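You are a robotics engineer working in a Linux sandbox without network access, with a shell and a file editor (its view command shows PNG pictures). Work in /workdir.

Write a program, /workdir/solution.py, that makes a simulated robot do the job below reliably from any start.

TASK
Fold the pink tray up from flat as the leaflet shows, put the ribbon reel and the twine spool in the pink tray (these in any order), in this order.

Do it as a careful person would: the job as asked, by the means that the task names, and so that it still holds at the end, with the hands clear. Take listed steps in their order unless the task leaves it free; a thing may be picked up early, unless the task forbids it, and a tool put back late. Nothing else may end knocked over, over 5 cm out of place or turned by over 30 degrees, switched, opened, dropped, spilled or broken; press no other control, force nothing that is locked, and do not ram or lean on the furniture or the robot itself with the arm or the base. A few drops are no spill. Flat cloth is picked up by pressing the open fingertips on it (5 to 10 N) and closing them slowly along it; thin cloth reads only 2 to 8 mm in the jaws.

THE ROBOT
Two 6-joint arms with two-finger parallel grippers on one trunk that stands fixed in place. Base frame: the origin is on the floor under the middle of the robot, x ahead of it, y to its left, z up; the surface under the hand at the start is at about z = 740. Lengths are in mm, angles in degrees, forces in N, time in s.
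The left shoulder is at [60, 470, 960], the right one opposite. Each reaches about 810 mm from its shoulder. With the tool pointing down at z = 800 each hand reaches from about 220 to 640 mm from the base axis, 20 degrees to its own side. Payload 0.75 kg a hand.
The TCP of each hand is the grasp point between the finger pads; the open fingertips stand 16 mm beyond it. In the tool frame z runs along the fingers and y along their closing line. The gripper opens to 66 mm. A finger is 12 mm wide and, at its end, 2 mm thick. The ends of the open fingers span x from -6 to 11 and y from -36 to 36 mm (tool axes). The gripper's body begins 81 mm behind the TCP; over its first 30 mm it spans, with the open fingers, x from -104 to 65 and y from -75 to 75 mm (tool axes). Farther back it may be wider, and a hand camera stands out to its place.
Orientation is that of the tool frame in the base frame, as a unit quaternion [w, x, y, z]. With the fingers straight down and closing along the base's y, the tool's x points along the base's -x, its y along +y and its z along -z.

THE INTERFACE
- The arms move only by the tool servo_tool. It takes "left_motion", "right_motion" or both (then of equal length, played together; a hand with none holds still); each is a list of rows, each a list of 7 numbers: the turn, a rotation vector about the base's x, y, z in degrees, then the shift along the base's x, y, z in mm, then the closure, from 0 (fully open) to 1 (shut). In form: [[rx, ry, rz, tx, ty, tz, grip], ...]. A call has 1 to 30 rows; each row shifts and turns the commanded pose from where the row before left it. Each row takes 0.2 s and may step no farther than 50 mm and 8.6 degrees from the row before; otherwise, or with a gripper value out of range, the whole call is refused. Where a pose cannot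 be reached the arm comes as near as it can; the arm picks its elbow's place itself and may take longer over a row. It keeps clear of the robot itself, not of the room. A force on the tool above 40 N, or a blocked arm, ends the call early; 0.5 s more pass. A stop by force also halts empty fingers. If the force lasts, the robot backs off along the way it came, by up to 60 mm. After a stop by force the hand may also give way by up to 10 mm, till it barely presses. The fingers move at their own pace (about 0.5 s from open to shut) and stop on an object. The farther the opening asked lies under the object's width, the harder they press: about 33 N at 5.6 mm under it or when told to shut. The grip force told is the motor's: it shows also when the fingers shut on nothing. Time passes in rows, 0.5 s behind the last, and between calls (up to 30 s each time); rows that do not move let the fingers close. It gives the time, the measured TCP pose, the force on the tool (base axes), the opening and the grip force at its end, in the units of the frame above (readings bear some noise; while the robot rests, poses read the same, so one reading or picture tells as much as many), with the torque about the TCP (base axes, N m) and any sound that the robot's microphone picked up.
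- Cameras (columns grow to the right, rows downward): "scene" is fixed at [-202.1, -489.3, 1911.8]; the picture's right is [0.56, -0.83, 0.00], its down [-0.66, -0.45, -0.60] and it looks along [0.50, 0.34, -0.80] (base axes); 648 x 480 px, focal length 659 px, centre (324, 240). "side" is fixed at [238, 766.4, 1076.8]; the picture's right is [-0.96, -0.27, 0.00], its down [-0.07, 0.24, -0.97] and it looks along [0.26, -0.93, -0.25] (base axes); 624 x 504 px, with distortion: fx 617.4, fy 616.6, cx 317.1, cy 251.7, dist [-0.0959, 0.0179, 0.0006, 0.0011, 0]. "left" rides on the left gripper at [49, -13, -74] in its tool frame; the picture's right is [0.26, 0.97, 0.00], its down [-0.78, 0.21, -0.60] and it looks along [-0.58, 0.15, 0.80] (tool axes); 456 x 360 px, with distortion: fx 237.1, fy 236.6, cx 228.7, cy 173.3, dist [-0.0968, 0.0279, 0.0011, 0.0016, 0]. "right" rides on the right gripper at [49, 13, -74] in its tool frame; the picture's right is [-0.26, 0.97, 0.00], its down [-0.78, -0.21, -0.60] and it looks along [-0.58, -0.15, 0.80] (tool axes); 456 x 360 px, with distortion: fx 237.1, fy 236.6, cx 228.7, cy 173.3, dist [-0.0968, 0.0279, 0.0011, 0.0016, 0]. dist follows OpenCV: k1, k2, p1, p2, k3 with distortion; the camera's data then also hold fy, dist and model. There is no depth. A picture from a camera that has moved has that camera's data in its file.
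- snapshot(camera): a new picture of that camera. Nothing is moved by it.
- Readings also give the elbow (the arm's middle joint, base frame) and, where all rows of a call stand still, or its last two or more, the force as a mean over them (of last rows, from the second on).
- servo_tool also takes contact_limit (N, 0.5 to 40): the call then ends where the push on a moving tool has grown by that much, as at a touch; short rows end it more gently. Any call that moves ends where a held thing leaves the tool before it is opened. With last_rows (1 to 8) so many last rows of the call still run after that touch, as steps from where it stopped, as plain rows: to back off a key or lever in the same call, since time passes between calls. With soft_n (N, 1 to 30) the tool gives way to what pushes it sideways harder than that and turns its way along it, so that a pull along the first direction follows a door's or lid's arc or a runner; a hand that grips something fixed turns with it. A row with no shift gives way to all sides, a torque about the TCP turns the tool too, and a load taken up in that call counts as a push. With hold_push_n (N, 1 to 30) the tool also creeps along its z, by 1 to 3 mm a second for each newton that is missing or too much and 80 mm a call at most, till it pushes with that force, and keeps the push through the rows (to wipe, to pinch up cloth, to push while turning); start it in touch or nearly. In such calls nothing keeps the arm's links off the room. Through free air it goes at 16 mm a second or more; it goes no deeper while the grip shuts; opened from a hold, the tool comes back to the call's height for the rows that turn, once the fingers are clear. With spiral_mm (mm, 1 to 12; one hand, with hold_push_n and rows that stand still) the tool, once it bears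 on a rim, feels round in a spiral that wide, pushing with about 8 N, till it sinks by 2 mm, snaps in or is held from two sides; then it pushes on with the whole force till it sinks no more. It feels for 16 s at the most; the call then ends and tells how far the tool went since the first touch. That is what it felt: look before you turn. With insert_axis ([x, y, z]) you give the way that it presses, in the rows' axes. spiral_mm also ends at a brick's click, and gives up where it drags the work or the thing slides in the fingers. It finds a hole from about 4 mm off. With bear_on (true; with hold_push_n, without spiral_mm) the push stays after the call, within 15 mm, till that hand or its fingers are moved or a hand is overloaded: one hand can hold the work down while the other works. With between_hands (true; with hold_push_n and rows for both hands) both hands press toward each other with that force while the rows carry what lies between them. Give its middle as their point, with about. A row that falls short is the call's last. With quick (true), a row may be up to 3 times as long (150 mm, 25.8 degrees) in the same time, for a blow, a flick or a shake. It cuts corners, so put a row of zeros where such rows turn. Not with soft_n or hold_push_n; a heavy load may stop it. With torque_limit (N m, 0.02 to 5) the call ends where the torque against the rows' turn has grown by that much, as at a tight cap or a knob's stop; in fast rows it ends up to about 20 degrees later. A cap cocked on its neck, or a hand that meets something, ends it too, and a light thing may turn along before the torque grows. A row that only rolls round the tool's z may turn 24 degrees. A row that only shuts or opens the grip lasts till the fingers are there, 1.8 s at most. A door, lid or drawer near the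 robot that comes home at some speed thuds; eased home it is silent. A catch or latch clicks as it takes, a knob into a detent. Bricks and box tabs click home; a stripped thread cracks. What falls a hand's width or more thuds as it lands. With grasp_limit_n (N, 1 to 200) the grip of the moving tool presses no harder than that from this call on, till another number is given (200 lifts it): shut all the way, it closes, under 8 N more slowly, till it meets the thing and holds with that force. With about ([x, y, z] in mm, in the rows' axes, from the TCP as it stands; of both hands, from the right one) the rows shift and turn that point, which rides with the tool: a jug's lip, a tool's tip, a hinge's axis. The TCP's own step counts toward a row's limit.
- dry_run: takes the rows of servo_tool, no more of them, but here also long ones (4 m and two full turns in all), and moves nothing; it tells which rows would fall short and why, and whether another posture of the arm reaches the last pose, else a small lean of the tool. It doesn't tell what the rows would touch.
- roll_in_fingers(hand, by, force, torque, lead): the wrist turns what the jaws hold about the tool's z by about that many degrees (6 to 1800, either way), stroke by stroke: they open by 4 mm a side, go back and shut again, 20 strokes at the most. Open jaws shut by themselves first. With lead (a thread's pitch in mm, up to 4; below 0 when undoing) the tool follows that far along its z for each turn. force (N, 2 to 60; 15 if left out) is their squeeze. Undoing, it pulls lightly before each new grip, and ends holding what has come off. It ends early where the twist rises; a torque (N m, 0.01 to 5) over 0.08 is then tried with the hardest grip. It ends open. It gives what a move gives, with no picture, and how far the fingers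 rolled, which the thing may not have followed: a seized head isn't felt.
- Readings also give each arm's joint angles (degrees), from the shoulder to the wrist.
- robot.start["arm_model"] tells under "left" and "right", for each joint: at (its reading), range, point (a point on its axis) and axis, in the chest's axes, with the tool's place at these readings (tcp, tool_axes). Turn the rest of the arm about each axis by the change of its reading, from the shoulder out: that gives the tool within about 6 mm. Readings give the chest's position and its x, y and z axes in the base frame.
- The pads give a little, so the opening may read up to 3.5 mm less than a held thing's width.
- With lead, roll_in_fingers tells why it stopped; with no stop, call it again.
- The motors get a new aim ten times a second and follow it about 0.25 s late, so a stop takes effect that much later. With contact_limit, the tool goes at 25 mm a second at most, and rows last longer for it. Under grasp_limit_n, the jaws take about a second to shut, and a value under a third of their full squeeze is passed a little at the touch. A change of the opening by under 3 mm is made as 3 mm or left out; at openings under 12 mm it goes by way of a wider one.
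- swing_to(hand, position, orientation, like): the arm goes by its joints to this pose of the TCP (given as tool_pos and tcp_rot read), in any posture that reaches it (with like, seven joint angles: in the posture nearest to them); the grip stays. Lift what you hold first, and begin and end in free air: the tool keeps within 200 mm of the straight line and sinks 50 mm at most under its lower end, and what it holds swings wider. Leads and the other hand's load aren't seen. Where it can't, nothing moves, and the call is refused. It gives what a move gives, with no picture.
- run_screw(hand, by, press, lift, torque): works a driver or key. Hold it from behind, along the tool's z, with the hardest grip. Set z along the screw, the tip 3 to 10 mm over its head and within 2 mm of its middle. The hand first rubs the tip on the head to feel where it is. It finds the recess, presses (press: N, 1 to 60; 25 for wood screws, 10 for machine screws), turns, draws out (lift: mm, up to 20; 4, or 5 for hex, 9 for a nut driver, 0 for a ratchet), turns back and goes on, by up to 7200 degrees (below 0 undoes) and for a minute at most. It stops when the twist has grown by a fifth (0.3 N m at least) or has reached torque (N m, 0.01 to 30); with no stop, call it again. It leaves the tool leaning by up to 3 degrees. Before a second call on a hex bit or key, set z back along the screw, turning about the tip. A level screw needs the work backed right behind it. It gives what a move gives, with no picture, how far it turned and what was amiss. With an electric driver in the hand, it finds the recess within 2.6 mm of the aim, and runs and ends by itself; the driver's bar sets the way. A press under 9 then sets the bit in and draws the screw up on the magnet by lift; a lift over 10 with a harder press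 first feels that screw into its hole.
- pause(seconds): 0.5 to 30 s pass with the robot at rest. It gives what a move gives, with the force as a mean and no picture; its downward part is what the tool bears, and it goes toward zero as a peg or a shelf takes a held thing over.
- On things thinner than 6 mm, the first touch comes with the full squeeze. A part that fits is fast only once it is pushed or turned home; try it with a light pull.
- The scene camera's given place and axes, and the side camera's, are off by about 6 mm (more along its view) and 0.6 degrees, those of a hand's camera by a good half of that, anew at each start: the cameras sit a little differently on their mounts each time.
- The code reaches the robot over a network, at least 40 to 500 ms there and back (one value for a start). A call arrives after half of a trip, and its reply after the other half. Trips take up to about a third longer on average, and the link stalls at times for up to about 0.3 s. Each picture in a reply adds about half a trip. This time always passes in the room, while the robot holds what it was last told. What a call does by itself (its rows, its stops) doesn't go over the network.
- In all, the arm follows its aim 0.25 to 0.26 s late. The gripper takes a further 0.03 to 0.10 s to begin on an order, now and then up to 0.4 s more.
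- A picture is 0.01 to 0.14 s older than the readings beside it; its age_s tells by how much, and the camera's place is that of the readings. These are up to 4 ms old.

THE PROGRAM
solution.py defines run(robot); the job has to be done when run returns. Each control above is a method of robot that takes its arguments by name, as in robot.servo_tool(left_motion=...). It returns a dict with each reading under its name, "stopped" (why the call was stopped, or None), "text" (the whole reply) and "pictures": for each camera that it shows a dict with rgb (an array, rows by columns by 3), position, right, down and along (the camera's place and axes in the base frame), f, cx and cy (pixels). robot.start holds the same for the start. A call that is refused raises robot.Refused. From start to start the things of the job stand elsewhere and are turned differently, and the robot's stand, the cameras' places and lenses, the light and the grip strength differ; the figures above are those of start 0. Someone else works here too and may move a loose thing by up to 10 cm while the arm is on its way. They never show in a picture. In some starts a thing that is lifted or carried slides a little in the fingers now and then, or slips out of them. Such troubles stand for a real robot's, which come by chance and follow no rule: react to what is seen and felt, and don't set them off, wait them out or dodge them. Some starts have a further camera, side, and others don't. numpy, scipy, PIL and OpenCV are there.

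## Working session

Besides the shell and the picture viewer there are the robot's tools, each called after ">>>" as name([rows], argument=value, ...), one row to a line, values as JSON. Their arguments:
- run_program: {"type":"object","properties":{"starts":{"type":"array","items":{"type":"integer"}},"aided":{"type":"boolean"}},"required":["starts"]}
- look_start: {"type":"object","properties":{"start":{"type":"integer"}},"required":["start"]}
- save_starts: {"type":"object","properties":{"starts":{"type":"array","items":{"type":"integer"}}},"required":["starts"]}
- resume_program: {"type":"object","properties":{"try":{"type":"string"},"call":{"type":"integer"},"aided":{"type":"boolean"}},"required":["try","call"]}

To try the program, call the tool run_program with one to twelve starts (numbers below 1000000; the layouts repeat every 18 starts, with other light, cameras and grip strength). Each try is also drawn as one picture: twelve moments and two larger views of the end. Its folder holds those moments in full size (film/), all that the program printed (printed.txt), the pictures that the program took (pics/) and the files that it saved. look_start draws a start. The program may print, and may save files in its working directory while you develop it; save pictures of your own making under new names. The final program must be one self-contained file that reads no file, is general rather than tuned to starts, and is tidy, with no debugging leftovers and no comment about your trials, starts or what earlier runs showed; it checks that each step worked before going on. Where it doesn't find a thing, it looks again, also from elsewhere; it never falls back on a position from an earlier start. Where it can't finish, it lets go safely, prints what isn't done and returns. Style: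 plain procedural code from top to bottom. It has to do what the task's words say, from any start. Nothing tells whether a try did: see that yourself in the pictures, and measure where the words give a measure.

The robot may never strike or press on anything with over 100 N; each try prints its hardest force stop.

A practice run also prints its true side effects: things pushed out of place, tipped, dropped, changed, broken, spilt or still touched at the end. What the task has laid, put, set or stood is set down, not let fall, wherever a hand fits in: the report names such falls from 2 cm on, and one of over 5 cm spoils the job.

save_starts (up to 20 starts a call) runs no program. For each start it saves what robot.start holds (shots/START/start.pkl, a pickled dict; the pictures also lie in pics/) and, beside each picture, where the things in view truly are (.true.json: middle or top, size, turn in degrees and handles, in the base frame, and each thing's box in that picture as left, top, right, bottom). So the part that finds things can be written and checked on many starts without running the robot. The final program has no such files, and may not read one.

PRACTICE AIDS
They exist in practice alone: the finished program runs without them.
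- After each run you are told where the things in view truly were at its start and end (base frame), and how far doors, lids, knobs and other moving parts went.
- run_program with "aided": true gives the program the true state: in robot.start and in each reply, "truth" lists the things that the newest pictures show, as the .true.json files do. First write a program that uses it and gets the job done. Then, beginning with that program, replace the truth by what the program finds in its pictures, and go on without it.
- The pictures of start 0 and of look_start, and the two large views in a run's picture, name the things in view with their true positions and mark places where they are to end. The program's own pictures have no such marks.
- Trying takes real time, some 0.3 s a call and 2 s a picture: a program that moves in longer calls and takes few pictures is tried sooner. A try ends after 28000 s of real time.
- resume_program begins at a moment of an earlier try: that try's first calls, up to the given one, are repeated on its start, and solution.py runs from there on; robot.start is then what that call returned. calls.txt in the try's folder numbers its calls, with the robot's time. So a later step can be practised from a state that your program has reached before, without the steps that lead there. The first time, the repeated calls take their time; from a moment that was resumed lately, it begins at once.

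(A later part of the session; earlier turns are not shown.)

>>> run_program(starts=[220,221,222,223,224,225,226,227,228,229,230,231])

```text
start 220: the program ran to its end; ended at 999 s after 471 calls; force stops 0; side effects: none; picture: runs/069_start220/film.png
truly, at the start (base frame, mm): pink tray middle [318.0, -91.0, 741.0], turned -68.0 degrees; ribbon reel middle [405.0, 260.0, 750.0], turned -64.0 degrees; pink tray inside top [322.0, -90.0, 743.0], turned -68.0 degrees; twine spool middle [386.0, -366.0, 755.0], turned 95.0 degrees; pink tray left back ear middle [355.0, 69.0, 741.0], turned to 0.0 degrees (shut 90.0, open 0.0); pink tray left outer wall middle [267.0, 36.0, 741.0], turned to 0.0 degrees (shut 90.0, open 0.0); pink tray left wall top middle [255.0, 66.0, 741.0], turned to 0.0 degrees (shut 90.0, open 0.0); pink tray right inner wall middle [393.0, -279.0, 741.0], turned to 0.0 degrees (shut 90.0, open 0.0); pink tray right wall top middle [381.0, -249.0, 741.0], turned to 0.0 degrees (shut 90.0, open 0.0); pink tray left inner wall middle [243.0, 96.0, 741.0], turned to 0.0 degrees (shut 90.0, open 0.0); pink tray right outer wall middle [369.0, -219.0, 741.0], turned to 0.0 degrees (shut 90.0, open 0.0); pink tray right back ear middle [456.0, -181.0, 741.0], turned to 0.0 degrees (shut 90.0, open 0.0); pink tray back wall middle [407.0, -56.0, 741.0], turned to 0.0 degrees (shut 90.0, open 0.0); pink tray right front ear middle [281.0, -252.0, 741.0], turned to 0.0 degrees (shut 90.0, open 0.0); pink tray left front ear middle [180.0, -2.0, 741.0], turned to 0.0 degrees (shut 90.0, open 0.0); card tray leaflet middle [623.0, -92.0, 873.0], turned -78.0 degrees
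truly, at the end (base frame, mm): pink tray middle [347.0, -7.0, 741.0], turned -91.0 degrees; ribbon reel middle [348.0, 32.0, 753.0], turned -64.0 degrees; pink tray inside top [351.0, -7.0, 743.0], turned -91.0 degrees; twine spool middle [348.0, -53.0, 758.0], turned 95.0 degrees; pink tray right wall top middle [344.0, -112.0, 800.0], turned to 90.1 degrees (shut 90.0, open 0.0); pink tray left wall top middle [349.0, 98.0, 800.0], turned to 89.4 degrees (shut 90.0, open 0.0); pink tray right outer wall middle [344.0, -116.0, 771.0], turned to 89.5 degrees (shut 90.0, open 0.0); pink tray right back ear middle [381.0, -113.0, 769.0], turned to 89.6 degrees (shut 90.0, open 0.0); pink tray left outer wall middle [349.0, 101.0, 771.0], turned to 89.5 degrees (shut 90.0, open 0.0); pink tray left back ear middle [386.0, 97.0, 769.0], turned to 89.6 degrees (shut 90.0, open 0.0); pink tray right inner wall middle [345.0, -108.0, 771.0], turned to 89.2 degrees (shut 90.0, open 0.0); pink tray left inner wall middle [349.0, 94.0, 771.0], turned to 89.9 degrees (shut 90.0, open 0.0); pink tray right front ear middle [308.0, -111.0, 770.0], turned to 89.6 degrees (shut 90.0, open 0.0); pink tray left front ear middle [312.0, 99.0, 770.0], turned to 89.6 degrees (shut 90.0, open 0.0); foam sticker p middle [568.0, -573.0, 754.0], turned -90.0 degrees; card tray leaflet middle [623.0, -92.0, 873.0], turned -78.0 degrees
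truly, parts that move: pink tray left back ear turns from 90 (shut) to 0 (open) degrees: 0 at the start, -57.4 to 152 on the way, 89.6 at the end; pink tray left outer wall turns from 90 (shut) to 0 (open) degrees: 0 at the start, 0 to 90.5 on the way, 89.5 at the end; pink tray left wall top turns from 90 (shut) to 0 (open) degrees: 0 at the start, -0.2 to 99.9 on the way, 89.4 at the end; pink tray right inner wall turns from 90 (shut) to 0 (open) degrees: 0 at the start, 0 to 111 on the way, 89.2 at the end; pink tray right wall top turns from 90 (shut) to 0 (open) degrees: 0 at the start, -0.2 to 99.8 on the way, 90.1 at the end; pink tray left inner wall turns from 90 (shut) to 0 (open) degrees: 0 at the start, 0 to 111.5 on the way, 89.9 at the end; pink tray right outer wall turns from 90 (shut) to 0 (open) degrees: 0 at the start, 0 to 90.5 on the way, 89.5 at the end; pink tray right back ear turns from 90 (shut) to 0 (open) degrees: 0 at the start, -57.4 to 149.2 on the way, 89.6 at the end
The tray is folded, and the ribbon reel and the twine spool are in it.

start 221: the program ran to its end; ended at 906 s after 453 calls; force stops 0; side effects: none; picture: runs/069_start221/film.png
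truly, at the start (base frame, mm): pink tray middle [410.0, -66.0, 741.0], turned -125.0 degrees; ribbon reel middle [476.0, 237.0, 750.0], turned -100.0 degrees; pink tray inside top [413.0, -68.0, 743.0], turned -125.0 degrees; twine spool middle [511.0, -417.0, 755.0], turned 107.0 degrees; pink tray right outer wall middle [332.0, -179.0, 741.0], turned to 0.0 degrees (shut 90.0, open 0.0); pink tray left front ear middle [409.0, 98.0, 741.0], turned to 0.0 degrees (shut 90.0, open 0.0); pink tray right wall top middle [313.0, -206.0, 741.0], turned to 0.0 degrees (shut 90.0, open 0.0); pink tray right back ear middle [411.0, -230.0, 741.0], turned to 0.0 degrees (shut 90.0, open 0.0); pink tray front wall middle [331.0, -12.0, 741.0], turned to 0.0 degrees (shut 90.0, open 0.0); pink tray right inner wall middle [295.0, -232.0, 741.0], turned to 0.0 degrees (shut 90.0, open 0.0); pink tray right front ear middle [256.0, -123.0, 741.0], turned to 0.0 degrees (shut 90.0, open 0.0); pink tray back wall middle [489.0, -121.0, 741.0], turned to 0.0 degrees (shut 90.0, open 0.0); pink tray left outer wall middle [488.0, 47.0, 741.0], turned to 0.0 degrees (shut 90.0, open 0.0); pink tray left wall top middle [507.0, 74.0, 741.0], turned to 0.0 degrees (shut 90.0, open 0.0); pink tray left inner wall middle [525.0, 100.0, 741.0], turned to 0.0 degrees (shut 90.0, open 0.0); pink tray left back ear middle [564.0, -9.0, 741.0], turned to 0.0 degrees (shut 90.0, open 0.0)
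truly, at the end (base frame, mm): pink tray middle [352.0, -17.0, 741.0], turned -91.0 degrees; ribbon reel middle [353.0, 21.0, 753.0], turned -100.0 degrees; pink tray inside top [356.0, -17.0, 743.0], turned -91.0 degrees; twine spool middle [354.0, -57.0, 758.0], turned 106.0 degrees; pink tray right wall top middle [350.0, -122.0, 800.0], turned to 90.4 degrees (shut 90.0, open 0.0); pink tray right outer wall middle [349.0, -126.0, 771.0], turned to 89.5 degrees (shut 90.0, open 0.0); pink tray right back ear middle [386.0, -123.0, 769.0], turned to 89.6 degrees (shut 90.0, open 0.0); pink tray left wall top middle [355.0, 88.0, 799.0], turned to 90.6 degrees (shut 90.0, open 0.0); pink tray right inner wall middle [350.0, -119.0, 771.0], turned to 88.9 degrees (shut 90.0, open 0.0); pink tray left outer wall middle [355.0, 91.0, 771.0], turned to 89.5 degrees (shut 90.0, open 0.0); pink tray left back ear middle [391.0, 87.0, 769.0], turned to 89.6 degrees (shut 90.0, open 0.0); pink tray left inner wall middle [355.0, 84.0, 771.0], turned to 88.7 degrees (shut 90.0, open 0.0); pink tray left front ear middle [318.0, 89.0, 769.0], turned to 89.6 degrees (shut 90.0, open 0.0); foam sticker f middle [590.0, -573.0, 754.0], turned -90.0 degrees; pink tray back wall middle [419.0, -19.0, 771.0], turned to 90.3 degrees (shut 90.0, open 0.0); pink tray front wall middle [286.0, -16.0, 771.0], turned to 90.6 degrees (shut 90.0, open 0.0)
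truly, parts that move: pink tray right outer wall turns from 90 (shut) to 0 (open) degrees: 0 at the start, 0 to 90.5 on the way, 89.5 at the end; pink tray left front ear turns from 90 (shut) to 0 (open) degrees: 0 at the start, -52.7 to 149.5 on the way, 89.6 at the end; pink tray right wall top turns from 90 (shut) to 0 (open) degrees: 0 at the start, 0 to 99.7 on the way, 90.4 at the end; pink tray right back ear turns from 90 (shut) to 0 (open) degrees: 0 at the start, -52.1 to 149.6 on the way, 89.6 at the end; pink tray front wall turns from 90 (shut) to 0 (open) degrees: 0 at the start, 0 to 153 on the way, 90.6 at the end; pink tray right inner wall turns from 90 (shut) to 0 (open) degrees: 0 at the start, 0 to 99.6 on the way, 88.9 at the end; pink tray right front ear turns from 90 (shut) to 0 (open) degrees: 0 at the start, -52.7 to 147.7 on the way, 89.6 at the end; pink tray back wall turns from 90 (shut) to 0 (open) degrees: 0 at the start, 0 to 152.9 on the way, 90.3 at the end
The tray is folded, and the ribbon reel and the twine spool are in it.

start 222: the program ran to its end; ended at 998 s after 447 calls; force stops 0; side effects: none; picture: runs/069_start222/film.png
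truly, at the start (base frame, mm): pink tray middle [375.0, -11.0, 741.0], turned -115.0 degrees; ribbon reel middle [388.0, 372.0, 750.0], turned -108.0 degrees; pink tray inside top [379.0, -12.0, 743.0], turned -115.0 degrees; twine spool middle [420.0, -331.0, 755.0], turned 90.0 degrees; pink tray right back ear middle [404.0, -172.0, 741.0], turned to 0.0 degrees (shut 90.0, open 0.0); pink tray right wall top middle [304.0, -165.0, 741.0], turned to 0.0 degrees (shut 90.0, open 0.0); pink tray right inner wall middle [290.0, -194.0, 741.0], turned to 0.0 degrees (shut 90.0, open 0.0); pink tray right outer wall middle [317.0, -135.0, 741.0], turned to 0.0 degrees (shut 90.0, open 0.0); pink tray right front ear middle [233.0, -93.0, 741.0], turned to 0.0 degrees (shut 90.0, open 0.0); pink tray back wall middle [462.0, -51.0, 741.0], turned to 0.0 degrees (shut 90.0, open 0.0); pink tray left front ear middle [346.0, 151.0, 741.0], turned to 0.0 degrees (shut 90.0, open 0.0); pink tray left outer wall middle [433.0, 114.0, 741.0], turned to 0.0 degrees (shut 90.0, open 0.0); pink tray front wall middle [288.0, 30.0, 741.0], turned to 0.0 degrees (shut 90.0, open 0.0); pink tray left wall top middle [446.0, 144.0, 741.0], turned to 0.0 degrees (shut 90.0, open 0.0); pink tray left inner wall middle [460.0, 173.0, 741.0], turned to 0.0 degrees (shut 90.0, open 0.0); pink tray left back ear middle [517.0, 72.0, 741.0], turned to 0.0 degrees (shut 90.0, open 0.0)
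truly, at the end (base frame, mm): pink tray middle [353.0, -5.0, 741.0], turned -89.0 degrees; ribbon reel middle [353.0, 35.0, 753.0], turned -108.0 degrees; pink tray inside top [357.0, -5.0, 743.0], turned -89.0 degrees; twine spool middle [354.0, -48.0, 758.0], turned 92.0 degrees; foam sticker f middle [490.0, -473.0, 754.0], turned -90.0 degrees; pink tray right wall top middle [355.0, -110.0, 799.0], turned to 90.6 degrees (shut 90.0, open 0.0); pink tray left wall top middle [352.0, 100.0, 800.0], turned to 89.6 degrees (shut 90.0, open 0.0); pink tray right outer wall middle [355.0, -114.0, 771.0], turned to 89.5 degrees (shut 90.0, open 0.0); pink tray right back ear middle [391.0, -110.0, 769.0], turned to 89.6 degrees (shut 90.0, open 0.0); pink tray right inner wall middle [355.0, -107.0, 771.0], turned to 88.7 degrees (shut 90.0, open 0.0); foam sticker p middle [568.0, -473.0, 754.0], turned -90.0 degrees; red foam heart middle [487.0, -539.0, 754.0], turned -90.0 degrees; pink tray left outer wall middle [352.0, 103.0, 771.0], turned to 89.5 degrees (shut 90.0, open 0.0); pink tray left back ear middle [388.0, 100.0, 769.0], turned to 89.6 degrees (shut 90.0, open 0.0); pink tray left inner wall middle [352.0, 96.0, 771.0], turned to 89.7 degrees (shut 90.0, open 0.0); pink tray left front ear middle [314.0, 99.0, 770.0], turned to 89.6 degrees (shut 90.0, open 0.0)
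truly, parts that move: pink tray right back ear turns from 90 (shut) to 0 (open) degrees: 0 at the start, -55.9 to 148.7 on the way, 89.6 at the end; pink tray right wall top turns from 90 (shut) to 0 (open) degrees: 0 at the start, 0 to 99.8 on the way, 90.6 at the end; pink tray right inner wall turns from 90 (shut) to 0 (open) degrees: 0 at the start, 0 to 112.6 on the way, 88.7 at the end; pink tray right outer wall turns from 90 (shut) to 0 (open) degrees: 0 at the start, 0 to 90.5 on the way, 89.5 at the end; pink tray right front ear turns from 90 (shut) to 0 (open) degrees: 0 at the start, -75.4 to 0 on the way, -66.6 at the end; pink tray back wall turns from 90 (shut) to 0 (open) degrees: 0 at the start, 0 to 154 on the way, 90.7 at the end; pink tray left front ear turns from 90 (shut) to 0 (open) degrees: 0 at the start, -59.8 to 146.8 on the way, 89.6 at the end; pink tray left outer wall turns from 90 (shut) to 0 (open) degrees: 0 at the start, 0 to 90.5 on the way, 89.5 at the end
The tray is folded, and the ribbon reel and the twine spool are in it.

start 223: the program ran to its end; ended at 854 s after 442 calls; force stops 0; side effects: none; picture: runs/069_start223/film.png
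truly, at the start (base frame, mm): pink tray middle [421.0, -36.0, 741.0], turned -113.0 degrees; ribbon reel middle [538.0, 351.0, 750.0], turned -59.0 degrees; pink tray inside top [425.0, -38.0, 743.0], turned -113.0 degrees; twine spool middle [472.0, -345.0, 755.0], turned 74.0 degrees; pink tray right outer wall middle [367.0, -163.0, 741.0], turned to 0.0 degrees (shut 90.0, open 0.0); pink tray right front ear middle [282.0, -124.0, 741.0], turned to 0.0 degrees (shut 90.0, open 0.0); pink tray right wall top middle [355.0, -193.0, 741.0], turned to 0.0 degrees (shut 90.0, open 0.0); pink tray right inner wall middle [342.0, -222.0, 741.0], turned to 0.0 degrees (shut 90.0, open 0.0); pink tray front wall middle [333.0, 1.0, 741.0], turned to 0.0 degrees (shut 90.0, open 0.0); pink tray right back ear middle [455.0, -197.0, 741.0], turned to 0.0 degrees (shut 90.0, open 0.0); pink tray left front ear middle [387.0, 124.0, 741.0], turned to 0.0 degrees (shut 90.0, open 0.0); pink tray back wall middle [509.0, -74.0, 741.0], turned to 0.0 degrees (shut 90.0, open 0.0); pink tray left outer wall middle [475.0, 90.0, 741.0], turned to 0.0 degrees (shut 90.0, open 0.0); pink tray left wall top middle [487.0, 120.0, 741.0], turned to 0.0 degrees (shut 90.0, open 0.0); pink tray left inner wall middle [500.0, 149.0, 741.0], turned to 0.0 degrees (shut 90.0, open 0.0); pink tray left back ear middle [560.0, 51.0, 741.0], turned to 0.0 degrees (shut 90.0, open 0.0)
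truly, at the end (base frame, mm): pink tray middle [350.0, -8.0, 741.0], turned -90.0 degrees; ribbon reel middle [351.0, 31.0, 753.0], turned -60.0 degrees; pink tray inside top [354.0, -8.0, 743.0], turned -90.0 degrees; twine spool middle [350.0, -48.0, 758.0], turned 74.0 degrees; pink tray right wall top middle [350.0, -113.0, 800.0], turned to 90.3 degrees (shut 90.0, open 0.0); pink tray right outer wall middle [350.0, -116.0, 771.0], turned to 89.5 degrees (shut 90.0, open 0.0); pink tray right back ear middle [387.0, -113.0, 769.0], turned to 89.6 degrees (shut 90.0, open 0.0); pink tray left wall top middle [349.0, 97.0, 799.0], turned to 90.6 degrees (shut 90.0, open 0.0); pink tray right inner wall middle [350.0, -109.0, 771.0], turned to 89.0 degrees (shut 90.0, open 0.0); pink tray right front ear middle [314.0, -113.0, 769.0], turned to 89.6 degrees (shut 90.0, open 0.0); pink tray left outer wall middle [349.0, 101.0, 771.0], turned to 89.5 degrees (shut 90.0, open 0.0); pink tray left back ear middle [385.0, 97.0, 769.0], turned to 89.6 degrees (shut 90.0, open 0.0); pink tray left inner wall middle [349.0, 93.0, 771.0], turned to 88.7 degrees (shut 90.0, open 0.0); pink tray left front ear middle [312.0, 97.0, 769.0], turned to 89.6 degrees (shut 90.0, open 0.0); foam sticker f middle [590.0, -523.0, 754.0], turned -90.0 degrees; pink tray back wall middle [416.0, -7.0, 771.0], turned to 90.6 degrees (shut 90.0, open 0.0)
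truly, parts that move: pink tray right outer wall turns from 90 (shut) to 0 (open) degrees: 0 at the start, 0 to 90.5 on the way, 89.5 at the end; pink tray right front ear turns from 90 (shut) to 0 (open) degrees: 0 at the start, -55.8 to 147.1 on the way, 89.6 at the end; pink tray right wall top turns from 90 (shut) to 0 (open) degrees: 0 at the start, 0 to 99.8 on the way, 90.3 at the end; pink tray right inner wall turns from 90 (shut) to 0 (open) degrees: 0 at the start, 0 to 99.6 on the way, 89 at the end; pink tray front wall turns from 90 (shut) to 0 (open) degrees: 0 at the start, 0 to 154 on the way, 89.8 at the end; pink tray right back ear turns from 90 (shut) to 0 (open) degrees: 0 at the start, -49.9 to 149.6 on the way, 89.6 at the end; pink tray left front ear turns from 90 (shut) to 0 (open) degrees: 0 at the start, -55.8 to 151.7 on the way, 89.6 at the end; pink tray back wall turns from 90 (shut) to 0 (open) degrees: 0 at the start, 0 to 152.3 on the way, 90.6 at the end
The tray is folded, and the ribbon reel and the twine spool are in it.

start 224: the program ran to its end; ended at 1118 s after 475 calls; force stops 0; side effects: none; picture: runs/069_start224/film.png
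truly, at the start (base frame, mm): pink tray middle [429.0, -105.0, 741.0], turned -60.0 degrees; ribbon reel middle [548.0, 305.0, 750.0], turned -75.0 degrees; pink tray inside top [432.0, -103.0, 743.0], turned -60.0 degrees; twine spool middle [587.0, -405.0, 755.0], turned 121.0 degrees; pink tray right front ear middle [414.0, -269.0, 741.0], turned to 0.0 degrees (shut 90.0, open 0.0); pink tray right wall top middle [513.0, -253.0, 741.0], turned to 0.0 degrees (shut 90.0, open 0.0); pink tray right outer wall middle [497.0, -225.0, 741.0], turned to 0.0 degrees (shut 90.0, open 0.0); pink tray right inner wall middle [529.0, -280.0, 741.0], turned to 0.0 degrees (shut 90.0, open 0.0); pink tray left inner wall middle [329.0, 70.0, 741.0], turned to 0.0 degrees (shut 90.0, open 0.0); pink tray left wall top middle [344.0, 42.0, 741.0], turned to 0.0 degrees (shut 90.0, open 0.0); pink tray left outer wall middle [360.0, 14.0, 741.0], turned to 0.0 degrees (shut 90.0, open 0.0); pink tray left back ear middle [444.0, 58.0, 741.0], turned to 0.0 degrees (shut 90.0, open 0.0); pink tray front wall middle [346.0, -153.0, 741.0], turned to 0.0 degrees (shut 90.0, open 0.0); pink tray left front ear middle [280.0, -35.0, 741.0], turned to 0.0 degrees (shut 90.0, open 0.0); pink tray right back ear middle [577.0, -175.0, 741.0], turned to 0.0 degrees (shut 90.0, open 0.0); pink tray back wall middle [512.0, -58.0, 741.0], turned to 0.0 degrees (shut 90.0, open 0.0)
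truly, at the end (base frame, mm): pink tray middle [354.0, -12.0, 741.0], turned -91.0 degrees; ribbon reel middle [356.0, 29.0, 753.0], turned -75.0 degrees; pink tray inside top [358.0, -12.0, 743.0], turned -91.0 degrees; twine spool middle [354.0, -50.0, 758.0], turned 121.0 degrees; pink tray right wall top middle [353.0, -117.0, 800.0], turned to 90.3 degrees (shut 90.0, open 0.0); pink tray left wall top middle [356.0, 94.0, 800.0], turned to 89.4 degrees (shut 90.0, open 0.0); pink tray right outer wall middle [353.0, -120.0, 771.0], turned to 89.5 degrees (shut 90.0, open 0.0); pink tray right back ear middle [389.0, -117.0, 769.0], turned to 89.6 degrees (shut 90.0, open 0.0); pink tray right inner wall middle [353.0, -113.0, 771.0], turned to 89.0 degrees (shut 90.0, open 0.0); pink tray left outer wall middle [356.0, 97.0, 771.0], turned to 89.5 degrees (shut 90.0, open 0.0); pink tray left back ear middle [392.0, 93.0, 769.0], turned to 89.6 degrees (shut 90.0, open 0.0); pink tray right front ear middle [316.0, -116.0, 770.0], turned to 89.6 degrees (shut 90.0, open 0.0); pink tray left inner wall middle [355.0, 90.0, 771.0], turned to 89.9 degrees (shut 90.0, open 0.0); pink tray left front ear middle [319.0, 94.0, 770.0], turned to 89.6 degrees (shut 90.0, open 0.0); pink tray back wall middle [420.0, -12.0, 771.0], turned to 90.6 degrees (shut 90.0, open 0.0); foam sticker f middle [640.0, -573.0, 754.0], turned -90.0 degrees
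truly, parts that move: pink tray right front ear turns from 90 (shut) to 0 (open) degrees: 0 at the start, -56.9 to 147.2 on the way, 89.6 at the end; pink tray right wall top turns from 90 (shut) to 0 (open) degrees: 0 at the start, -0.2 to 99.8 on the way, 90.3 at the end; pink tray right outer wall turns from 90 (shut) to 0 (open) degrees: 0 at the start, 0 to 90.5 on the way, 89.5 at the end; pink tray right inner wall turns from 90 (shut) to 0 (open) degrees: 0 at the start, 0 to 108.6 on the way, 89 at the end; pink tray left inner wall turns from 90 (shut) to 0 (open) degrees: 0 at the start, 0 to 110.4 on the way, 89.9 at the end; pink tray left wall top turns from 90 (shut) to 0 (open) degrees: 0 at the start, -0.2 to 99.4 on the way, 89.4 at the end; pink tray left outer wall turns from 90 (shut) to 0 (open) degrees: 0 at the start, 0 to 90.5 on the way, 89.5 at the end; pink tray left back ear turns from 90 (shut) to 0 (open) degrees: 0 at the start, -54.6 to 152.4 on the way, 89.6 at the end
Trying to put the twine spool in the tray: the twine spool is no longer there
The tray is folded, and the ribbon reel and the twine spool are in it.

start 225: the program ran to its end; ended at 881 s after 453 calls; force stops 0; side effects: none; picture: runs/069_start225/film.png
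truly, at the start (base frame, mm): pink tray middle [352.0, 71.0, 741.0], turned -97.0 degrees; ribbon reel middle [463.0, 372.0, 750.0], turned -128.0 degrees; pink tray inside top [356.0, 70.0, 743.0], turned -97.0 degrees; twine spool middle [458.0, -329.0, 755.0], turned 75.0 degrees; pink tray right front ear middle [241.0, -50.0, 741.0], turned to 0.0 degrees (shut 90.0, open 0.0); pink tray right outer wall middle [334.0, -65.0, 741.0], turned to 0.0 degrees (shut 90.0, open 0.0); pink tray right wall top middle [330.0, -97.0, 741.0], turned to 0.0 degrees (shut 90.0, open 0.0); pink tray right inner wall middle [326.0, -129.0, 741.0], turned to 0.0 degrees (shut 90.0, open 0.0); pink tray right back ear middle [428.0, -75.0, 741.0], turned to 0.0 degrees (shut 90.0, open 0.0); pink tray front wall middle [257.0, 83.0, 741.0], turned to 0.0 degrees (shut 90.0, open 0.0); pink tray back wall middle [447.0, 59.0, 741.0], turned to 0.0 degrees (shut 90.0, open 0.0); pink tray left front ear middle [276.0, 217.0, 741.0], turned to 0.0 degrees (shut 90.0, open 0.0); pink tray left outer wall middle [370.0, 207.0, 741.0], turned to 0.0 degrees (shut 90.0, open 0.0); pink tray left wall top middle [374.0, 239.0, 741.0], turned to 0.0 degrees (shut 90.0, open 0.0); pink tray left inner wall middle [378.0, 271.0, 741.0], turned to 0.0 degrees (shut 90.0, open 0.0); pink tray left back ear middle [463.0, 192.0, 741.0], turned to 0.0 degrees (shut 90.0, open 0.0)
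truly, at the end (base frame, mm): pink tray middle [349.0, -11.0, 741.0], turned -89.0 degrees; ribbon reel middle [347.0, 30.0, 753.0], turned -128.0 degrees; pink tray inside top [353.0, -11.0, 743.0], turned -89.0 degrees; twine spool middle [351.0, -52.0, 758.0], turned 75.0 degrees; pink tray right wall top middle [351.0, -116.0, 800.0], turned to 89.8 degrees (shut 90.0, open 0.0); foam sticker f middle [540.0, -473.0, 754.0], turned -90.0 degrees; pink tray left wall top middle [346.0, 95.0, 800.0], turned to 89.7 degrees (shut 90.0, open 0.0); pink tray right outer wall middle [351.0, -119.0, 771.0], turned to 89.5 degrees (shut 90.0, open 0.0); pink tray right back ear middle [387.0, -115.0, 769.0], turned to 89.6 degrees (shut 90.0, open 0.0); pink tray right inner wall middle [351.0, -112.0, 771.0], turned to 89.4 degrees (shut 90.0, open 0.0); pink tray right front ear middle [314.0, -117.0, 770.0], turned to 89.6 degrees (shut 90.0, open 0.0); pink tray left outer wall middle [346.0, 98.0, 771.0], turned to 89.5 degrees (shut 90.0, open 0.0); pink tray left back ear middle [383.0, 95.0, 769.0], turned to 89.6 degrees (shut 90.0, open 0.0); pink tray left inner wall middle [347.0, 91.0, 771.0], turned to 89.6 degrees (shut 90.0, open 0.0); red foam heart middle [537.0, -539.0, 754.0], turned -90.0 degrees; pink tray left front ear middle [309.0, 94.0, 770.0], turned to 89.6 degrees (shut 90.0, open 0.0)
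truly, parts that move: pink tray right front ear turns from 90 (shut) to 0 (open) degrees: 0 at the start, -50.2 to 148.4 on the way, 89.6 at the end; pink tray right outer wall turns from 90 (shut) to 0 (open) degrees: 0 at the start, 0 to 90.5 on the way, 89.5 at the end; pink tray right wall top turns from 90 (shut) to 0 (open) degrees: 0 at the start, -0.2 to 99.7 on the way, 89.8 at the end; pink tray right inner wall turns from 90 (shut) to 0 (open) degrees: 0 at the start, 0 to 110.8 on the way, 89.4 at the end; pink tray right back ear turns from 90 (shut) to 0 (open) degrees: 0 at the start, -54.2 to 149.3 on the way, 89.6 at the end; pink tray front wall turns from 90 (shut) to 0 (open) degrees: 0 at the start, 0 to 152.3 on the way, 89.4 at the end; pink tray back wall turns from 90 (shut) to 0 (open) degrees: 0 at the start, 0 to 153.5 on the way, 90.6 at the end; pink tray left front ear turns from 90 (shut) to 0 (open) degrees: 0 at the start, -50.2 to 152.5 on the way, 89.6 at the end
The tray is folded, and the ribbon reel and the twine spool are in it.

start 226: the program ran to its end; ended at 905 s after 453 calls; force stops 0; side effects: none; picture: runs/069_start226/film.png
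truly, at the start (base frame, mm): pink tray middle [371.0, -73.0, 741.0], turned -95.0 degrees; ribbon reel middle [426.0, 382.0, 750.0], turned -58.0 degrees; pink tray inside top [375.0, -73.0, 743.0], turned -95.0 degrees; twine spool middle [479.0, -343.0, 755.0], turned 97.0 degrees; pink tray left wall top middle [385.0, 96.0, 741.0], turned to 0.0 degrees (shut 90.0, open 0.0); pink tray left inner wall middle [388.0, 128.0, 741.0], turned to 0.0 degrees (shut 90.0, open 0.0); pink tray left outer wall middle [382.0, 64.0, 741.0], turned to 0.0 degrees (shut 90.0, open 0.0); pink tray left front ear middle [288.0, 69.0, 741.0], turned to 0.0 degrees (shut 90.0, open 0.0); pink tray left back ear middle [476.0, 53.0, 741.0], turned to 0.0 degrees (shut 90.0, open 0.0); pink tray right wall top middle [357.0, -242.0, 741.0], turned to 0.0 degrees (shut 90.0, open 0.0); pink tray right outer wall middle [360.0, -210.0, 741.0], turned to 0.0 degrees (shut 90.0, open 0.0); pink tray right inner wall middle [354.0, -274.0, 741.0], turned to 0.0 degrees (shut 90.0, open 0.0); pink tray right front ear middle [266.0, -199.0, 741.0], turned to 0.0 degrees (shut 90.0, open 0.0); pink tray front wall middle [276.0, -65.0, 741.0], turned to 0.0 degrees (shut 90.0, open 0.0); pink tray right back ear middle [454.0, -215.0, 741.0], turned to 0.0 degrees (shut 90.0, open 0.0); pink tray back wall middle [466.0, -81.0, 741.0], turned to 0.0 degrees (shut 90.0, open 0.0)
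truly, at the end (base frame, mm): pink tray middle [350.0, -6.0, 741.0], turned -91.0 degrees; ribbon reel middle [349.0, 33.0, 753.0], turned -59.0 degrees; pink tray inside top [354.0, -6.0, 743.0], turned -91.0 degrees; twine spool middle [350.0, -47.0, 758.0], turned 97.0 degrees; pink tray right wall top middle [348.0, -111.0, 799.0], turned to 90.5 degrees (shut 90.0, open 0.0); pink tray left wall top middle [352.0, 99.0, 799.0], turned to 90.7 degrees (shut 90.0, open 0.0); foam sticker f middle [540.0, -473.0, 754.0], turned -90.0 degrees; pink tray right outer wall middle [348.0, -115.0, 771.0], turned to 89.5 degrees (shut 90.0, open 0.0); pink tray right back ear middle [384.0, -112.0, 769.0], turned to 89.6 degrees (shut 90.0, open 0.0); pink tray right inner wall middle [348.0, -108.0, 771.0], turned to 88.8 degrees (shut 90.0, open 0.0); pink tray left outer wall middle [352.0, 102.0, 771.0], turned to 89.5 degrees (shut 90.0, open 0.0); pink tray left back ear middle [388.0, 98.0, 769.0], turned to 89.6 degrees (shut 90.0, open 0.0); pink tray right front ear middle [311.0, -111.0, 769.0], turned to 89.6 degrees (shut 90.0, open 0.0); pink tray left inner wall middle [352.0, 95.0, 771.0], turned to 88.6 degrees (shut 90.0, open 0.0); pink tray left front ear middle [315.0, 100.0, 769.0], turned to 89.6 degrees (shut 90.0, open 0.0); red foam heart middle [537.0, -539.0, 754.0], turned -90.0 degrees
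truly, parts that move: pink tray left wall top turns from 90 (shut) to 0 (open) degrees: 0 at the start, -0.3 to 99.8 on the way, 90.7 at the end; pink tray left inner wall turns from 90 (shut) to 0 (open) degrees: 0 at the start, 0 to 110.7 on the way, 88.6 at the end; pink tray left outer wall turns from 90 (shut) to 0 (open) degrees: 0 at the start, 0 to 90.5 on the way, 89.5 at the end; pink tray left front ear turns from 90 (shut) to 0 (open) degrees: 0 at the start, -55 to 150 on the way, 89.6 at the end; pink tray left back ear turns from 90 (shut) to 0 (open) degrees: 0 at the start, -45.9 to 153.5 on the way, 89.6 at the end; pink tray right wall top turns from 90 (shut) to 0 (open) degrees: 0 at the start, -0.3 to 99.8 on the way, 90.5 at the end; pink tray right outer wall turns from 90 (shut) to 0 (open) degrees: 0 at the start, -0.1 to 90.5 on the way, 89.5 at the end; pink tray right inner wall turns from 90 (shut) to 0 (open) degrees: 0 at the start, 0 to 99.4 on the way, 88.8 at the end
The tray is folded, and the ribbon reel and the twine spool are in it.

start 227: the program ran to its end; ended at 864 s after 450 calls; force stops 0; side effects: none; picture: runs/069_start227/film.png
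truly, at the start (base frame, mm): pink tray middle [477.0, -116.0, 741.0], turned -103.0 degrees; ribbon reel middle [484.0, 250.0, 750.0], turned -75.0 degrees; pink tray inside top [481.0, -117.0, 743.0], turned -103.0 degrees; twine spool middle [469.0, -401.0, 755.0], turned 109.0 degrees; pink tray left front ear middle [415.0, 36.0, 741.0], turned to 0.0 degrees (shut 90.0, open 0.0); pink tray right inner wall middle [432.0, -313.0, 741.0], turned to 0.0 degrees (shut 90.0, open 0.0); pink tray right wall top middle [439.0, -282.0, 741.0], turned to 0.0 degrees (shut 90.0, open 0.0); pink tray right outer wall middle [447.0, -251.0, 741.0], turned to 0.0 degrees (shut 90.0, open 0.0); pink tray right front ear middle [355.0, -227.0, 741.0], turned to 0.0 degrees (shut 90.0, open 0.0); pink tray right back ear middle [539.0, -269.0, 741.0], turned to 0.0 degrees (shut 90.0, open 0.0); pink tray left wall top middle [514.0, 49.0, 741.0], turned to 0.0 degrees (shut 90.0, open 0.0); pink tray left outer wall middle [507.0, 18.0, 741.0], turned to 0.0 degrees (shut 90.0, open 0.0); pink tray left inner wall middle [521.0, 80.0, 741.0], turned to 0.0 degrees (shut 90.0, open 0.0); pink tray front wall middle [384.0, -95.0, 741.0], turned to 0.0 degrees (shut 90.0, open 0.0); pink tray back wall middle [570.0, -138.0, 741.0], turned to 0.0 degrees (shut 90.0, open 0.0); pink tray left back ear middle [599.0, -6.0, 741.0], turned to 0.0 degrees (shut 90.0, open 0.0)
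truly, at the end (base frame, mm): pink tray middle [354.0, -4.0, 741.0], turned -89.0 degrees; ribbon reel middle [355.0, 36.0, 753.0], turned -75.0 degrees; pink tray inside top [358.0, -4.0, 743.0], turned -89.0 degrees; twine spool middle [355.0, -45.0, 758.0], turned 109.0 degrees; pink tray right wall top middle [356.0, -109.0, 799.0], turned to 91.0 degrees (shut 90.0, open 0.0); pink tray left wall top middle [353.0, 101.0, 800.0], turned to 90.4 degrees (shut 90.0, open 0.0); pink tray right outer wall middle [356.0, -112.0, 771.0], turned to 89.5 degrees (shut 90.0, open 0.0); pink tray right back ear middle [393.0, -108.0, 769.0], turned to 89.6 degrees (shut 90.0, open 0.0); pink tray right inner wall middle [356.0, -105.0, 771.0], turned to 88.3 degrees (shut 90.0, open 0.0); pink tray left outer wall middle [353.0, 105.0, 771.0], turned to 89.5 degrees (shut 90.0, open 0.0); pink tray left back ear middle [389.0, 102.0, 769.0], turned to 89.6 degrees (shut 90.0, open 0.0); pink tray right front ear middle [319.0, -109.0, 770.0], turned to 89.6 degrees (shut 90.0, open 0.0); pink tray left inner wall middle [353.0, 98.0, 771.0], turned to 88.9 degrees (shut 90.0, open 0.0); pink tray left front ear middle [316.0, 101.0, 770.0], turned to 89.6 degrees (shut 90.0, open 0.0); foam sticker f middle [590.0, -573.0, 754.0], turned -90.0 degrees; pink tray back wall middle [421.0, -3.0, 771.0], turned to 90.0 degrees (shut 90.0, open 0.0)
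truly, parts that move: pink tray left front ear turns from 90 (shut) to 0 (open) degrees: 0 at the start, -53.3 to 150.3 on the way, 89.6 at the end; pink tray right inner wall turns from 90 (shut) to 0 (open) degrees: 0 at the start, 0 to 99.3 on the way, 88.3 at the end; pink tray right wall top turns from 90 (shut) to 0 (open) degrees: 0 at the start, -0.3 to 99.9 on the way, 91 at the end; pink tray right outer wall turns from 90 (shut) to 0 (open) degrees: 0 at the start, 0 to 90.5 on the way, 89.5 at the end; pink tray right front ear turns from 90 (shut) to 0 (open) degrees: 0 at the start, -53.3 to 146.4 on the way, 89.6 at the end; pink tray right back ear turns from 90 (shut) to 0 (open) degrees: 0 at the start, -41.8 to 151.2 on the way, 89.6 at the end; pink tray left wall top turns from 90 (shut) to 0 (open) degrees: 0 at the start, -0.2 to 99.9 on the way, 90.4 at the end; pink tray left outer wall turns from 90 (shut) to 0 (open) degrees: 0 at the start, 0 to 90.5 on the way, 89.5 at the end
The tray is folded, and the ribbon reel and the twine spool are in it.

start 228: the program ran to its end; ended at 1035 s after 453 calls; force stops 0; side effects: none; picture: runs/069_start228/film.png
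truly, at the start (base frame, mm): pink tray middle [377.0, -37.0, 741.0], turned -88.0 degrees; ribbon reel middle [474.0, 338.0, 750.0], turned -85.0 degrees; pink tray inside top [381.0, -37.0, 743.0], turned -88.0 degrees; twine spool middle [550.0, -386.0, 755.0], turned 77.0 degrees; pink tray right front ear middle [287.0, -175.0, 741.0], turned to 0.0 degrees (shut 90.0, open 0.0); pink tray left wall top middle [371.0, 133.0, 741.0], turned to 0.0 degrees (shut 90.0, open 0.0); pink tray left front ear middle [278.0, 94.0, 741.0], turned to 0.0 degrees (shut 90.0, open 0.0); pink tray left inner wall middle [370.0, 165.0, 741.0], turned to 0.0 degrees (shut 90.0, open 0.0); pink tray left outer wall middle [372.0, 100.0, 741.0], turned to 0.0 degrees (shut 90.0, open 0.0); pink tray right outer wall middle [382.0, -174.0, 741.0], turned to 0.0 degrees (shut 90.0, open 0.0); pink tray right wall top middle [383.0, -207.0, 741.0], turned to 0.0 degrees (shut 90.0, open 0.0); pink tray front wall middle [281.0, -40.0, 741.0], turned to 0.0 degrees (shut 90.0, open 0.0); pink tray right inner wall middle [384.0, -239.0, 741.0], turned to 0.0 degrees (shut 90.0, open 0.0); pink tray left back ear middle [467.0, 101.0, 741.0], turned to 0.0 degrees (shut 90.0, open 0.0); pink tray right back ear middle [476.0, -168.0, 741.0], turned to 0.0 degrees (shut 90.0, open 0.0); pink tray back wall middle [473.0, -34.0, 741.0], turned to 0.0 degrees (shut 90.0, open 0.0)
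truly, at the end (base frame, mm): pink tray middle [338.0, -9.0, 741.0], turned -91.0 degrees; ribbon reel middle [338.0, 31.0, 753.0], turned -85.0 degrees; pink tray inside top [342.0, -9.0, 743.0], turned -91.0 degrees; twine spool middle [336.0, -46.0, 758.0], turned 77.0 degrees; pink tray right wall top middle [336.0, -114.0, 800.0], turned to 90.1 degrees (shut 90.0, open 0.0); pink tray left wall top middle [339.0, 96.0, 800.0], turned to 89.8 degrees (shut 90.0, open 0.0); pink tray right back ear middle [372.0, -115.0, 769.0], turned to 89.6 degrees (shut 90.0, open 0.0); pink tray right outer wall middle [336.0, -118.0, 771.0], turned to 89.5 degrees (shut 90.0, open 0.0); pink tray right inner wall middle [336.0, -110.0, 771.0], turned to 89.2 degrees (shut 90.0, open 0.0); pink tray right front ear middle [299.0, -113.0, 770.0], turned to 89.6 degrees (shut 90.0, open 0.0); pink tray left outer wall middle [339.0, 100.0, 771.0], turned to 89.5 degrees (shut 90.0, open 0.0); pink tray left back ear middle [376.0, 95.0, 769.0], turned to 89.6 degrees (shut 90.0, open 0.0); pink tray left inner wall middle [339.0, 92.0, 771.0], turned to 89.5 degrees (shut 90.0, open 0.0); pink tray left front ear middle [302.0, 97.0, 770.0], turned to 89.6 degrees (shut 90.0, open 0.0); foam sticker f middle [590.0, -523.0, 754.0], turned -90.0 degrees; pink tray back wall middle [404.0, -10.0, 771.0], turned to 90.6 degrees (shut 90.0, open 0.0)
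truly, parts that move: pink tray right front ear turns from 90 (shut) to 0 (open) degrees: 0 at the start, -50.9 to 147.2 on the way, 89.6 at the end; pink tray left wall top turns from 90 (shut) to 0 (open) degrees: 0 at the start, -0.2 to 99.7 on the way, 89.8 at the end; pink tray left front ear turns from 90 (shut) to 0 (open) degrees: 0 at the start, -50.9 to 149.3 on the way, 89.6 at the end; pink tray left inner wall turns from 90 (shut) to 0 (open) degrees: 0 at the start, 0 to 107 on the way, 89.5 at the end; pink tray left outer wall turns from 90 (shut) to 0 (open) degrees: 0 at the start, 0 to 90.5 on the way, 89.5 at the end; pink tray right outer wall turns from 90 (shut) to 0 (open) degrees: 0 at the start, 0 to 90.5 on the way, 89.5 at the end; pink tray right wall top turns from 90 (shut) to 0 (open) degrees: 0 at the start, 0 to 99.8 on the way, 90.1 at the end; pink tray front wall turns from 90 (shut) to 0 (open) degrees: 0 at the start, 0 to 152.5 on the way, 89.4 at the end
The tray is folded, and the ribbon reel and the twine spool are in it.

start 229: the program ran to its end; ended at 864 s after 437 calls; force stops 0; side effects: none; picture: runs/069_start229/film.png
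truly, at the start (base frame, mm): pink tray middle [335.0, 66.0, 741.0], turned -96.0 degrees; ribbon reel middle [416.0, 378.0, 750.0], turned -80.0 degrees; pink tray inside top [339.0, 66.0, 743.0], turned -96.0 degrees; twine spool middle [423.0, -276.0, 755.0], turned 93.0 degrees; pink tray right wall top middle [318.0, -103.0, 741.0], turned to 0.0 degrees (shut 90.0, open 0.0); pink tray right outer wall middle [321.0, -71.0, 741.0], turned to 0.0 degrees (shut 90.0, open 0.0); pink tray right inner wall middle [315.0, -135.0, 741.0], turned to 0.0 degrees (shut 90.0, open 0.0); pink tray left wall top middle [352.0, 235.0, 741.0], turned to 0.0 degrees (shut 90.0, open 0.0); pink tray right front ear middle [228.0, -59.0, 741.0], turned to 0.0 degrees (shut 90.0, open 0.0); pink tray left inner wall middle [355.0, 267.0, 741.0], turned to 0.0 degrees (shut 90.0, open 0.0); pink tray left outer wall middle [348.0, 203.0, 741.0], turned to 0.0 degrees (shut 90.0, open 0.0); pink tray left front ear middle [254.0, 209.0, 741.0], turned to 0.0 degrees (shut 90.0, open 0.0); pink tray left back ear middle [442.0, 191.0, 741.0], turned to 0.0 degrees (shut 90.0, open 0.0); pink tray right back ear middle [415.0, -77.0, 741.0], turned to 0.0 degrees (shut 90.0, open 0.0); pink tray front wall middle [240.0, 75.0, 741.0], turned to 0.0 degrees (shut 90.0, open 0.0); pink tray back wall middle [430.0, 57.0, 741.0], turned to 0.0 degrees (shut 90.0, open 0.0)
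truly, at the end (base frame, mm): pink tray middle [359.0, -10.0, 741.0], turned -90.0 degrees; ribbon reel middle [359.0, 32.0, 753.0], turned -81.0 degrees; pink tray inside top [363.0, -10.0, 743.0], turned -90.0 degrees; twine spool middle [358.0, -50.0, 758.0], turned 94.0 degrees; foam sticker f middle [540.0, -423.0, 754.0], turned -90.0 degrees; pink tray right wall top middle [359.0, -115.0, 799.0], turned to 90.8 degrees (shut 90.0, open 0.0); pink tray right outer wall middle [359.0, -118.0, 771.0], turned to 89.5 degrees (shut 90.0, open 0.0); pink tray right back ear middle [396.0, -115.0, 769.0], turned to 89.6 degrees (shut 90.0, open 0.0); pink tray left wall top middle [358.0, 96.0, 800.0], turned to 90.2 degrees (shut 90.0, open 0.0); red foam heart middle [537.0, -489.0, 754.0], turned -90.0 degrees; pink tray right inner wall middle [359.0, -111.0, 771.0], turned to 88.5 degrees (shut 90.0, open 0.0); pink tray right front ear middle [323.0, -115.0, 769.0], turned to 89.6 degrees (shut 90.0, open 0.0); pink tray left outer wall middle [358.0, 99.0, 771.0], turned to 89.5 degrees (shut 90.0, open 0.0); pink tray left back ear middle [395.0, 96.0, 769.0], turned to 89.6 degrees (shut 90.0, open 0.0); foam sticker p middle [618.0, -423.0, 754.0], turned -90.0 degrees; pink tray left inner wall middle [358.0, 92.0, 771.0], turned to 89.1 degrees (shut 90.0, open 0.0)
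truly, parts that move: pink tray right wall top turns from 90 (shut) to 0 (open) degrees: 0 at the start, -0.3 to 99.8 on the way, 90.8 at the end; pink tray right outer wall turns from 90 (shut) to 0 (open) degrees: 0 at the start, 0 to 90.5 on the way, 89.5 at the end; pink tray right inner wall turns from 90 (shut) to 0 (open) degrees: 0 at the start, 0 to 100.2 on the way, 88.5 at the end; pink tray left wall top turns from 90 (shut) to 0 (open) degrees: 0 at the start, -0.3 to 99.7 on the way, 90.2 at the end; pink tray right front ear turns from 90 (shut) to 0 (open) degrees: 0 at the start, -45.3 to 145.8 on the way, 89.6 at the end; pink tray left inner wall turns from 90 (shut) to 0 (open) degrees: 0 at the start, 0 to 111.3 on the way, 89.1 at the end; pink tray left outer wall turns from 90 (shut) to 0 (open) degrees: 0 at the start, 0 to 90.5 on the way, 89.5 at the end; pink tray left front ear turns from 90 (shut) to 0 (open) degrees: 0 at the start, -45.3 to 151.5 on the way, 89.6 at the end
The tray is folded, and the ribbon reel and the twine spool are in it.

start 230: the program ran to its end; ended at 892 s after 462 calls; force stops 0; side effects: none; picture: runs/069_start230/film.png
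truly, at the start (base frame, mm): pink tray middle [319.0, -85.0, 741.0], turned -74.0 degrees; ribbon reel middle [376.0, 326.0, 750.0], turned -106.0 degrees; pink tray inside top [323.0, -84.0, 743.0], turned -74.0 degrees; twine spool middle [388.0, -372.0, 755.0], turned 83.0 degrees; pink tray left wall top middle [272.0, 79.0, 741.0], turned to 0.0 degrees (shut 90.0, open 0.0); pink tray left outer wall middle [281.0, 47.0, 741.0], turned to 0.0 degrees (shut 90.0, open 0.0); pink tray left inner wall middle [263.0, 109.0, 741.0], turned to 0.0 degrees (shut 90.0, open 0.0); pink tray left back ear middle [372.0, 71.0, 741.0], turned to 0.0 degrees (shut 90.0, open 0.0); pink tray right outer wall middle [357.0, -217.0, 741.0], turned to 0.0 degrees (shut 90.0, open 0.0); pink tray left front ear middle [191.0, 19.0, 741.0], turned to 0.0 degrees (shut 90.0, open 0.0); pink tray right front ear middle [266.0, -240.0, 741.0], turned to 0.0 degrees (shut 90.0, open 0.0); pink tray right wall top middle [366.0, -248.0, 741.0], turned to 0.0 degrees (shut 90.0, open 0.0); pink tray front wall middle [227.0, -111.0, 741.0], turned to 0.0 degrees (shut 90.0, open 0.0); pink tray right inner wall middle [375.0, -279.0, 741.0], turned to 0.0 degrees (shut 90.0, open 0.0); pink tray right back ear middle [447.0, -188.0, 741.0], turned to 0.0 degrees (shut 90.0, open 0.0); pink tray back wall middle [411.0, -58.0, 741.0], turned to 0.0 degrees (shut 90.0, open 0.0)
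truly, at the end (base frame, mm): pink tray middle [360.0, -9.0, 741.0], turned -90.0 degrees; ribbon reel middle [360.0, 33.0, 753.0], turned -106.0 degrees; pink tray inside top [364.0, -9.0, 743.0], turned -90.0 degrees; twine spool middle [362.0, -49.0, 758.0], turned 84.0 degrees; pink tray right wall top middle [361.0, -114.0, 800.0], turned to 90.2 degrees (shut 90.0, open 0.0); foam sticker f middle [490.0, -523.0, 754.0], turned -90.0 degrees; pink tray left wall top middle [359.0, 96.0, 800.0], turned to 89.9 degrees (shut 90.0, open 0.0); pink tray right outer wall middle [361.0, -117.0, 771.0], turned to 89.5 degrees (shut 90.0, open 0.0); pink tray right back ear middle [397.0, -114.0, 769.0], turned to 89.6 degrees (shut 90.0, open 0.0); pink tray right inner wall middle [361.0, -110.0, 771.0], turned to 89.1 degrees (shut 90.0, open 0.0); pink tray right front ear middle [325.0, -114.0, 769.0], turned to 89.6 degrees (shut 90.0, open 0.0); pink tray left outer wall middle [359.0, 100.0, 771.0], turned to 89.5 degrees (shut 90.0, open 0.0); pink tray left back ear middle [396.0, 97.0, 769.0], turned to 89.6 degrees (shut 90.0, open 0.0); pink tray left inner wall middle [359.0, 93.0, 771.0], turned to 89.4 degrees (shut 90.0, open 0.0); pink tray left front ear middle [323.0, 96.0, 769.0], turned to 89.6 degrees (shut 90.0, open 0.0); foam sticker p middle [568.0, -523.0, 754.0], turned -90.0 degrees
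truly, parts that move: pink tray left wall top turns from 90 (shut) to 0 (open) degrees: 0 at the start, -0.3 to 98.4 on the way, 89.9 at the end; pink tray left outer wall turns from 90 (shut) to 0 (open) degrees: 0 at the start, 0 to 90.5 on the way, 89.5 at the end; pink tray left inner wall turns from 90 (shut) to 0 (open) degrees: 0 at the start, 0 to 111 on the way, 89.4 at the end; pink tray left back ear turns from 90 (shut) to 0 (open) degrees: 0 at the start, -46.8 to 152.4 on the way, 89.6 at the end; pink tray right outer wall turns from 90 (shut) to 0 (open) degrees: 0 at the start, 0 to 90.5 on the way, 89.5 at the end; pink tray left front ear turns from 90 (shut) to 0 (open) degrees: 0 at the start, -51.6 to 151.4 on the way, 89.6 at the end; pink tray right front ear turns from 90 (shut) to 0 (open) degrees: 0 at the start, -51.6 to 147.8 on the way, 89.6 at the end; pink tray right wall top turns from 90 (shut) to 0 (open) degrees: 0 at the start, -0.3 to 99.6 on the way, 90.2 at the end
Trying to fold the left end: the end sprang open
The tray is folded, and the ribbon reel and the twine spool are in it.

start 231: the program ran to its end; ended at 1379 s after 617 calls; force stops 0; side effects: none; picture: runs/069_start231/film.png
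truly, at the start (base frame, mm): pink tray middle [458.0, 30.0, 741.0], turned 84.0 degrees; ribbon reel middle [488.0, 401.0, 750.0], turned -63.0 degrees; pink tray inside top [454.0, 30.0, 743.0], turned 84.0 degrees; twine spool middle [502.0, -284.0, 755.0], turned 68.0 degrees; pink tray left back ear middle [349.0, -93.0, 741.0], turned to 0.0 degrees (shut 90.0, open 0.0); pink tray right back ear middle [379.0, 174.0, 741.0], turned to 0.0 degrees (shut 90.0, open 0.0); pink tray back wall middle [363.0, 41.0, 741.0], turned to 0.0 degrees (shut 90.0, open 0.0); pink tray right wall top middle [477.0, 199.0, 741.0], turned to 0.0 degrees (shut 90.0, open 0.0); pink tray right inner wall middle [480.0, 230.0, 741.0], turned to 0.0 degrees (shut 90.0, open 0.0); pink tray right outer wall middle [473.0, 166.0, 741.0], turned to 0.0 degrees (shut 90.0, open 0.0); pink tray left outer wall middle [442.0, -107.0, 741.0], turned to 0.0 degrees (shut 90.0, open 0.0); pink tray left wall top middle [438.0, -139.0, 741.0], turned to 0.0 degrees (shut 90.0, open 0.0); pink tray left inner wall middle [435.0, -171.0, 741.0], turned to 0.0 degrees (shut 90.0, open 0.0); pink tray right front ear middle [567.0, 153.0, 741.0], turned to 0.0 degrees (shut 90.0, open 0.0); pink tray left front ear middle [536.0, -115.0, 741.0], turned to 0.0 degrees (shut 90.0, open 0.0); pink tray front wall middle [553.0, 19.0, 741.0], turned to 0.0 degrees (shut 90.0, open 0.0)
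truly, at the end (base frame, mm): pink tray middle [358.0, -6.0, 741.0], turned 86.0 degrees; ribbon reel middle [488.0, 401.0, 750.0], turned -63.0 degrees; pink tray inside top [354.0, -6.0, 743.0], turned 86.0 degrees; twine spool middle [502.0, -284.0, 755.0], turned 68.0 degrees; pink tray left wall top middle [351.0, -111.0, 800.0], turned to 85.9 degrees (shut 90.0, open 0.0); pink tray right wall top middle [365.0, 99.0, 799.0], turned to 91.6 degrees (shut 90.0, open 0.0); foam sticker f middle [590.0, -423.0, 754.0], turned -90.0 degrees; pink tray left front ear middle [388.0, -113.0, 769.0], turned to 89.6 degrees (shut 90.0, open 0.0); pink tray left outer wall middle [351.0, -114.0, 771.0], turned to 89.5 degrees (shut 90.0, open 0.0); pink tray right outer wall middle [365.0, 103.0, 771.0], turned to 89.5 degrees (shut 90.0, open 0.0); pink tray left inner wall middle [352.0, -107.0, 771.0], turned to 93.3 degrees (shut 90.0, open 0.0); pink tray right front ear middle [401.0, 97.0, 769.0], turned to 89.6 degrees (shut 90.0, open 0.0); pink tray right inner wall middle [364.0, 95.0, 771.0], turned to 87.7 degrees (shut 90.0, open 0.0); pink tray right back ear middle [328.0, 101.0, 769.0], turned to 89.6 degrees (shut 90.0, open 0.0); pink tray left back ear middle [315.0, -108.0, 769.0], turned to 89.6 degrees (shut 90.0, open 0.0); red foam heart middle [587.0, -489.0, 754.0], turned -90.0 degrees
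truly, parts that move: pink tray left back ear turns from 90 (shut) to 0 (open) degrees: 0 at the start, -60.7 to 147.3 on the way, 89.6 at the end; pink tray right back ear turns from 90 (shut) to 0 (open) degrees: 0 at the start, -60.7 to 149.2 on the way, 89.6 at the end; pink tray back wall turns from 90 (shut) to 0 (open) degrees: 0 at the start, 0 to 155.4 on the way, 89.6 at the end; pink tray right wall top turns from 90 (shut) to 0 (open) degrees: 0 at the start, -0.2 to 99.6 on the way, 91.6 at the end; pink tray right inner wall turns from 90 (shut) to 0 (open) degrees: 0 at the start, -1.3 to 99.9 on the way, 87.7 at the end; pink tray right outer wall turns from 90 (shut) to 0 (open) degrees: 0 at the start, 0 to 90.5 on the way, 89.5 at the end; pink tray left outer wall turns from 90 (shut) to 0 (open) degrees: 0 at the start, 0 to 90.5 on the way, 89.5 at the end; pink tray left wall top turns from 90 (shut) to 0 (open) degrees: 0 at the start, -0.1 to 99.8 on the way, 85.9 at the end
Trying to fold the right end: the end sprang open
Trying to fold the right end: the end sprang open
Trying to fold the right end: the end sprang open
Trying to fold the right end: the end sprang open
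Not done: fold the right end; put the ribbon reel in the tray; put the twine spool in the tray; see the ribbon reel still in the tray
```

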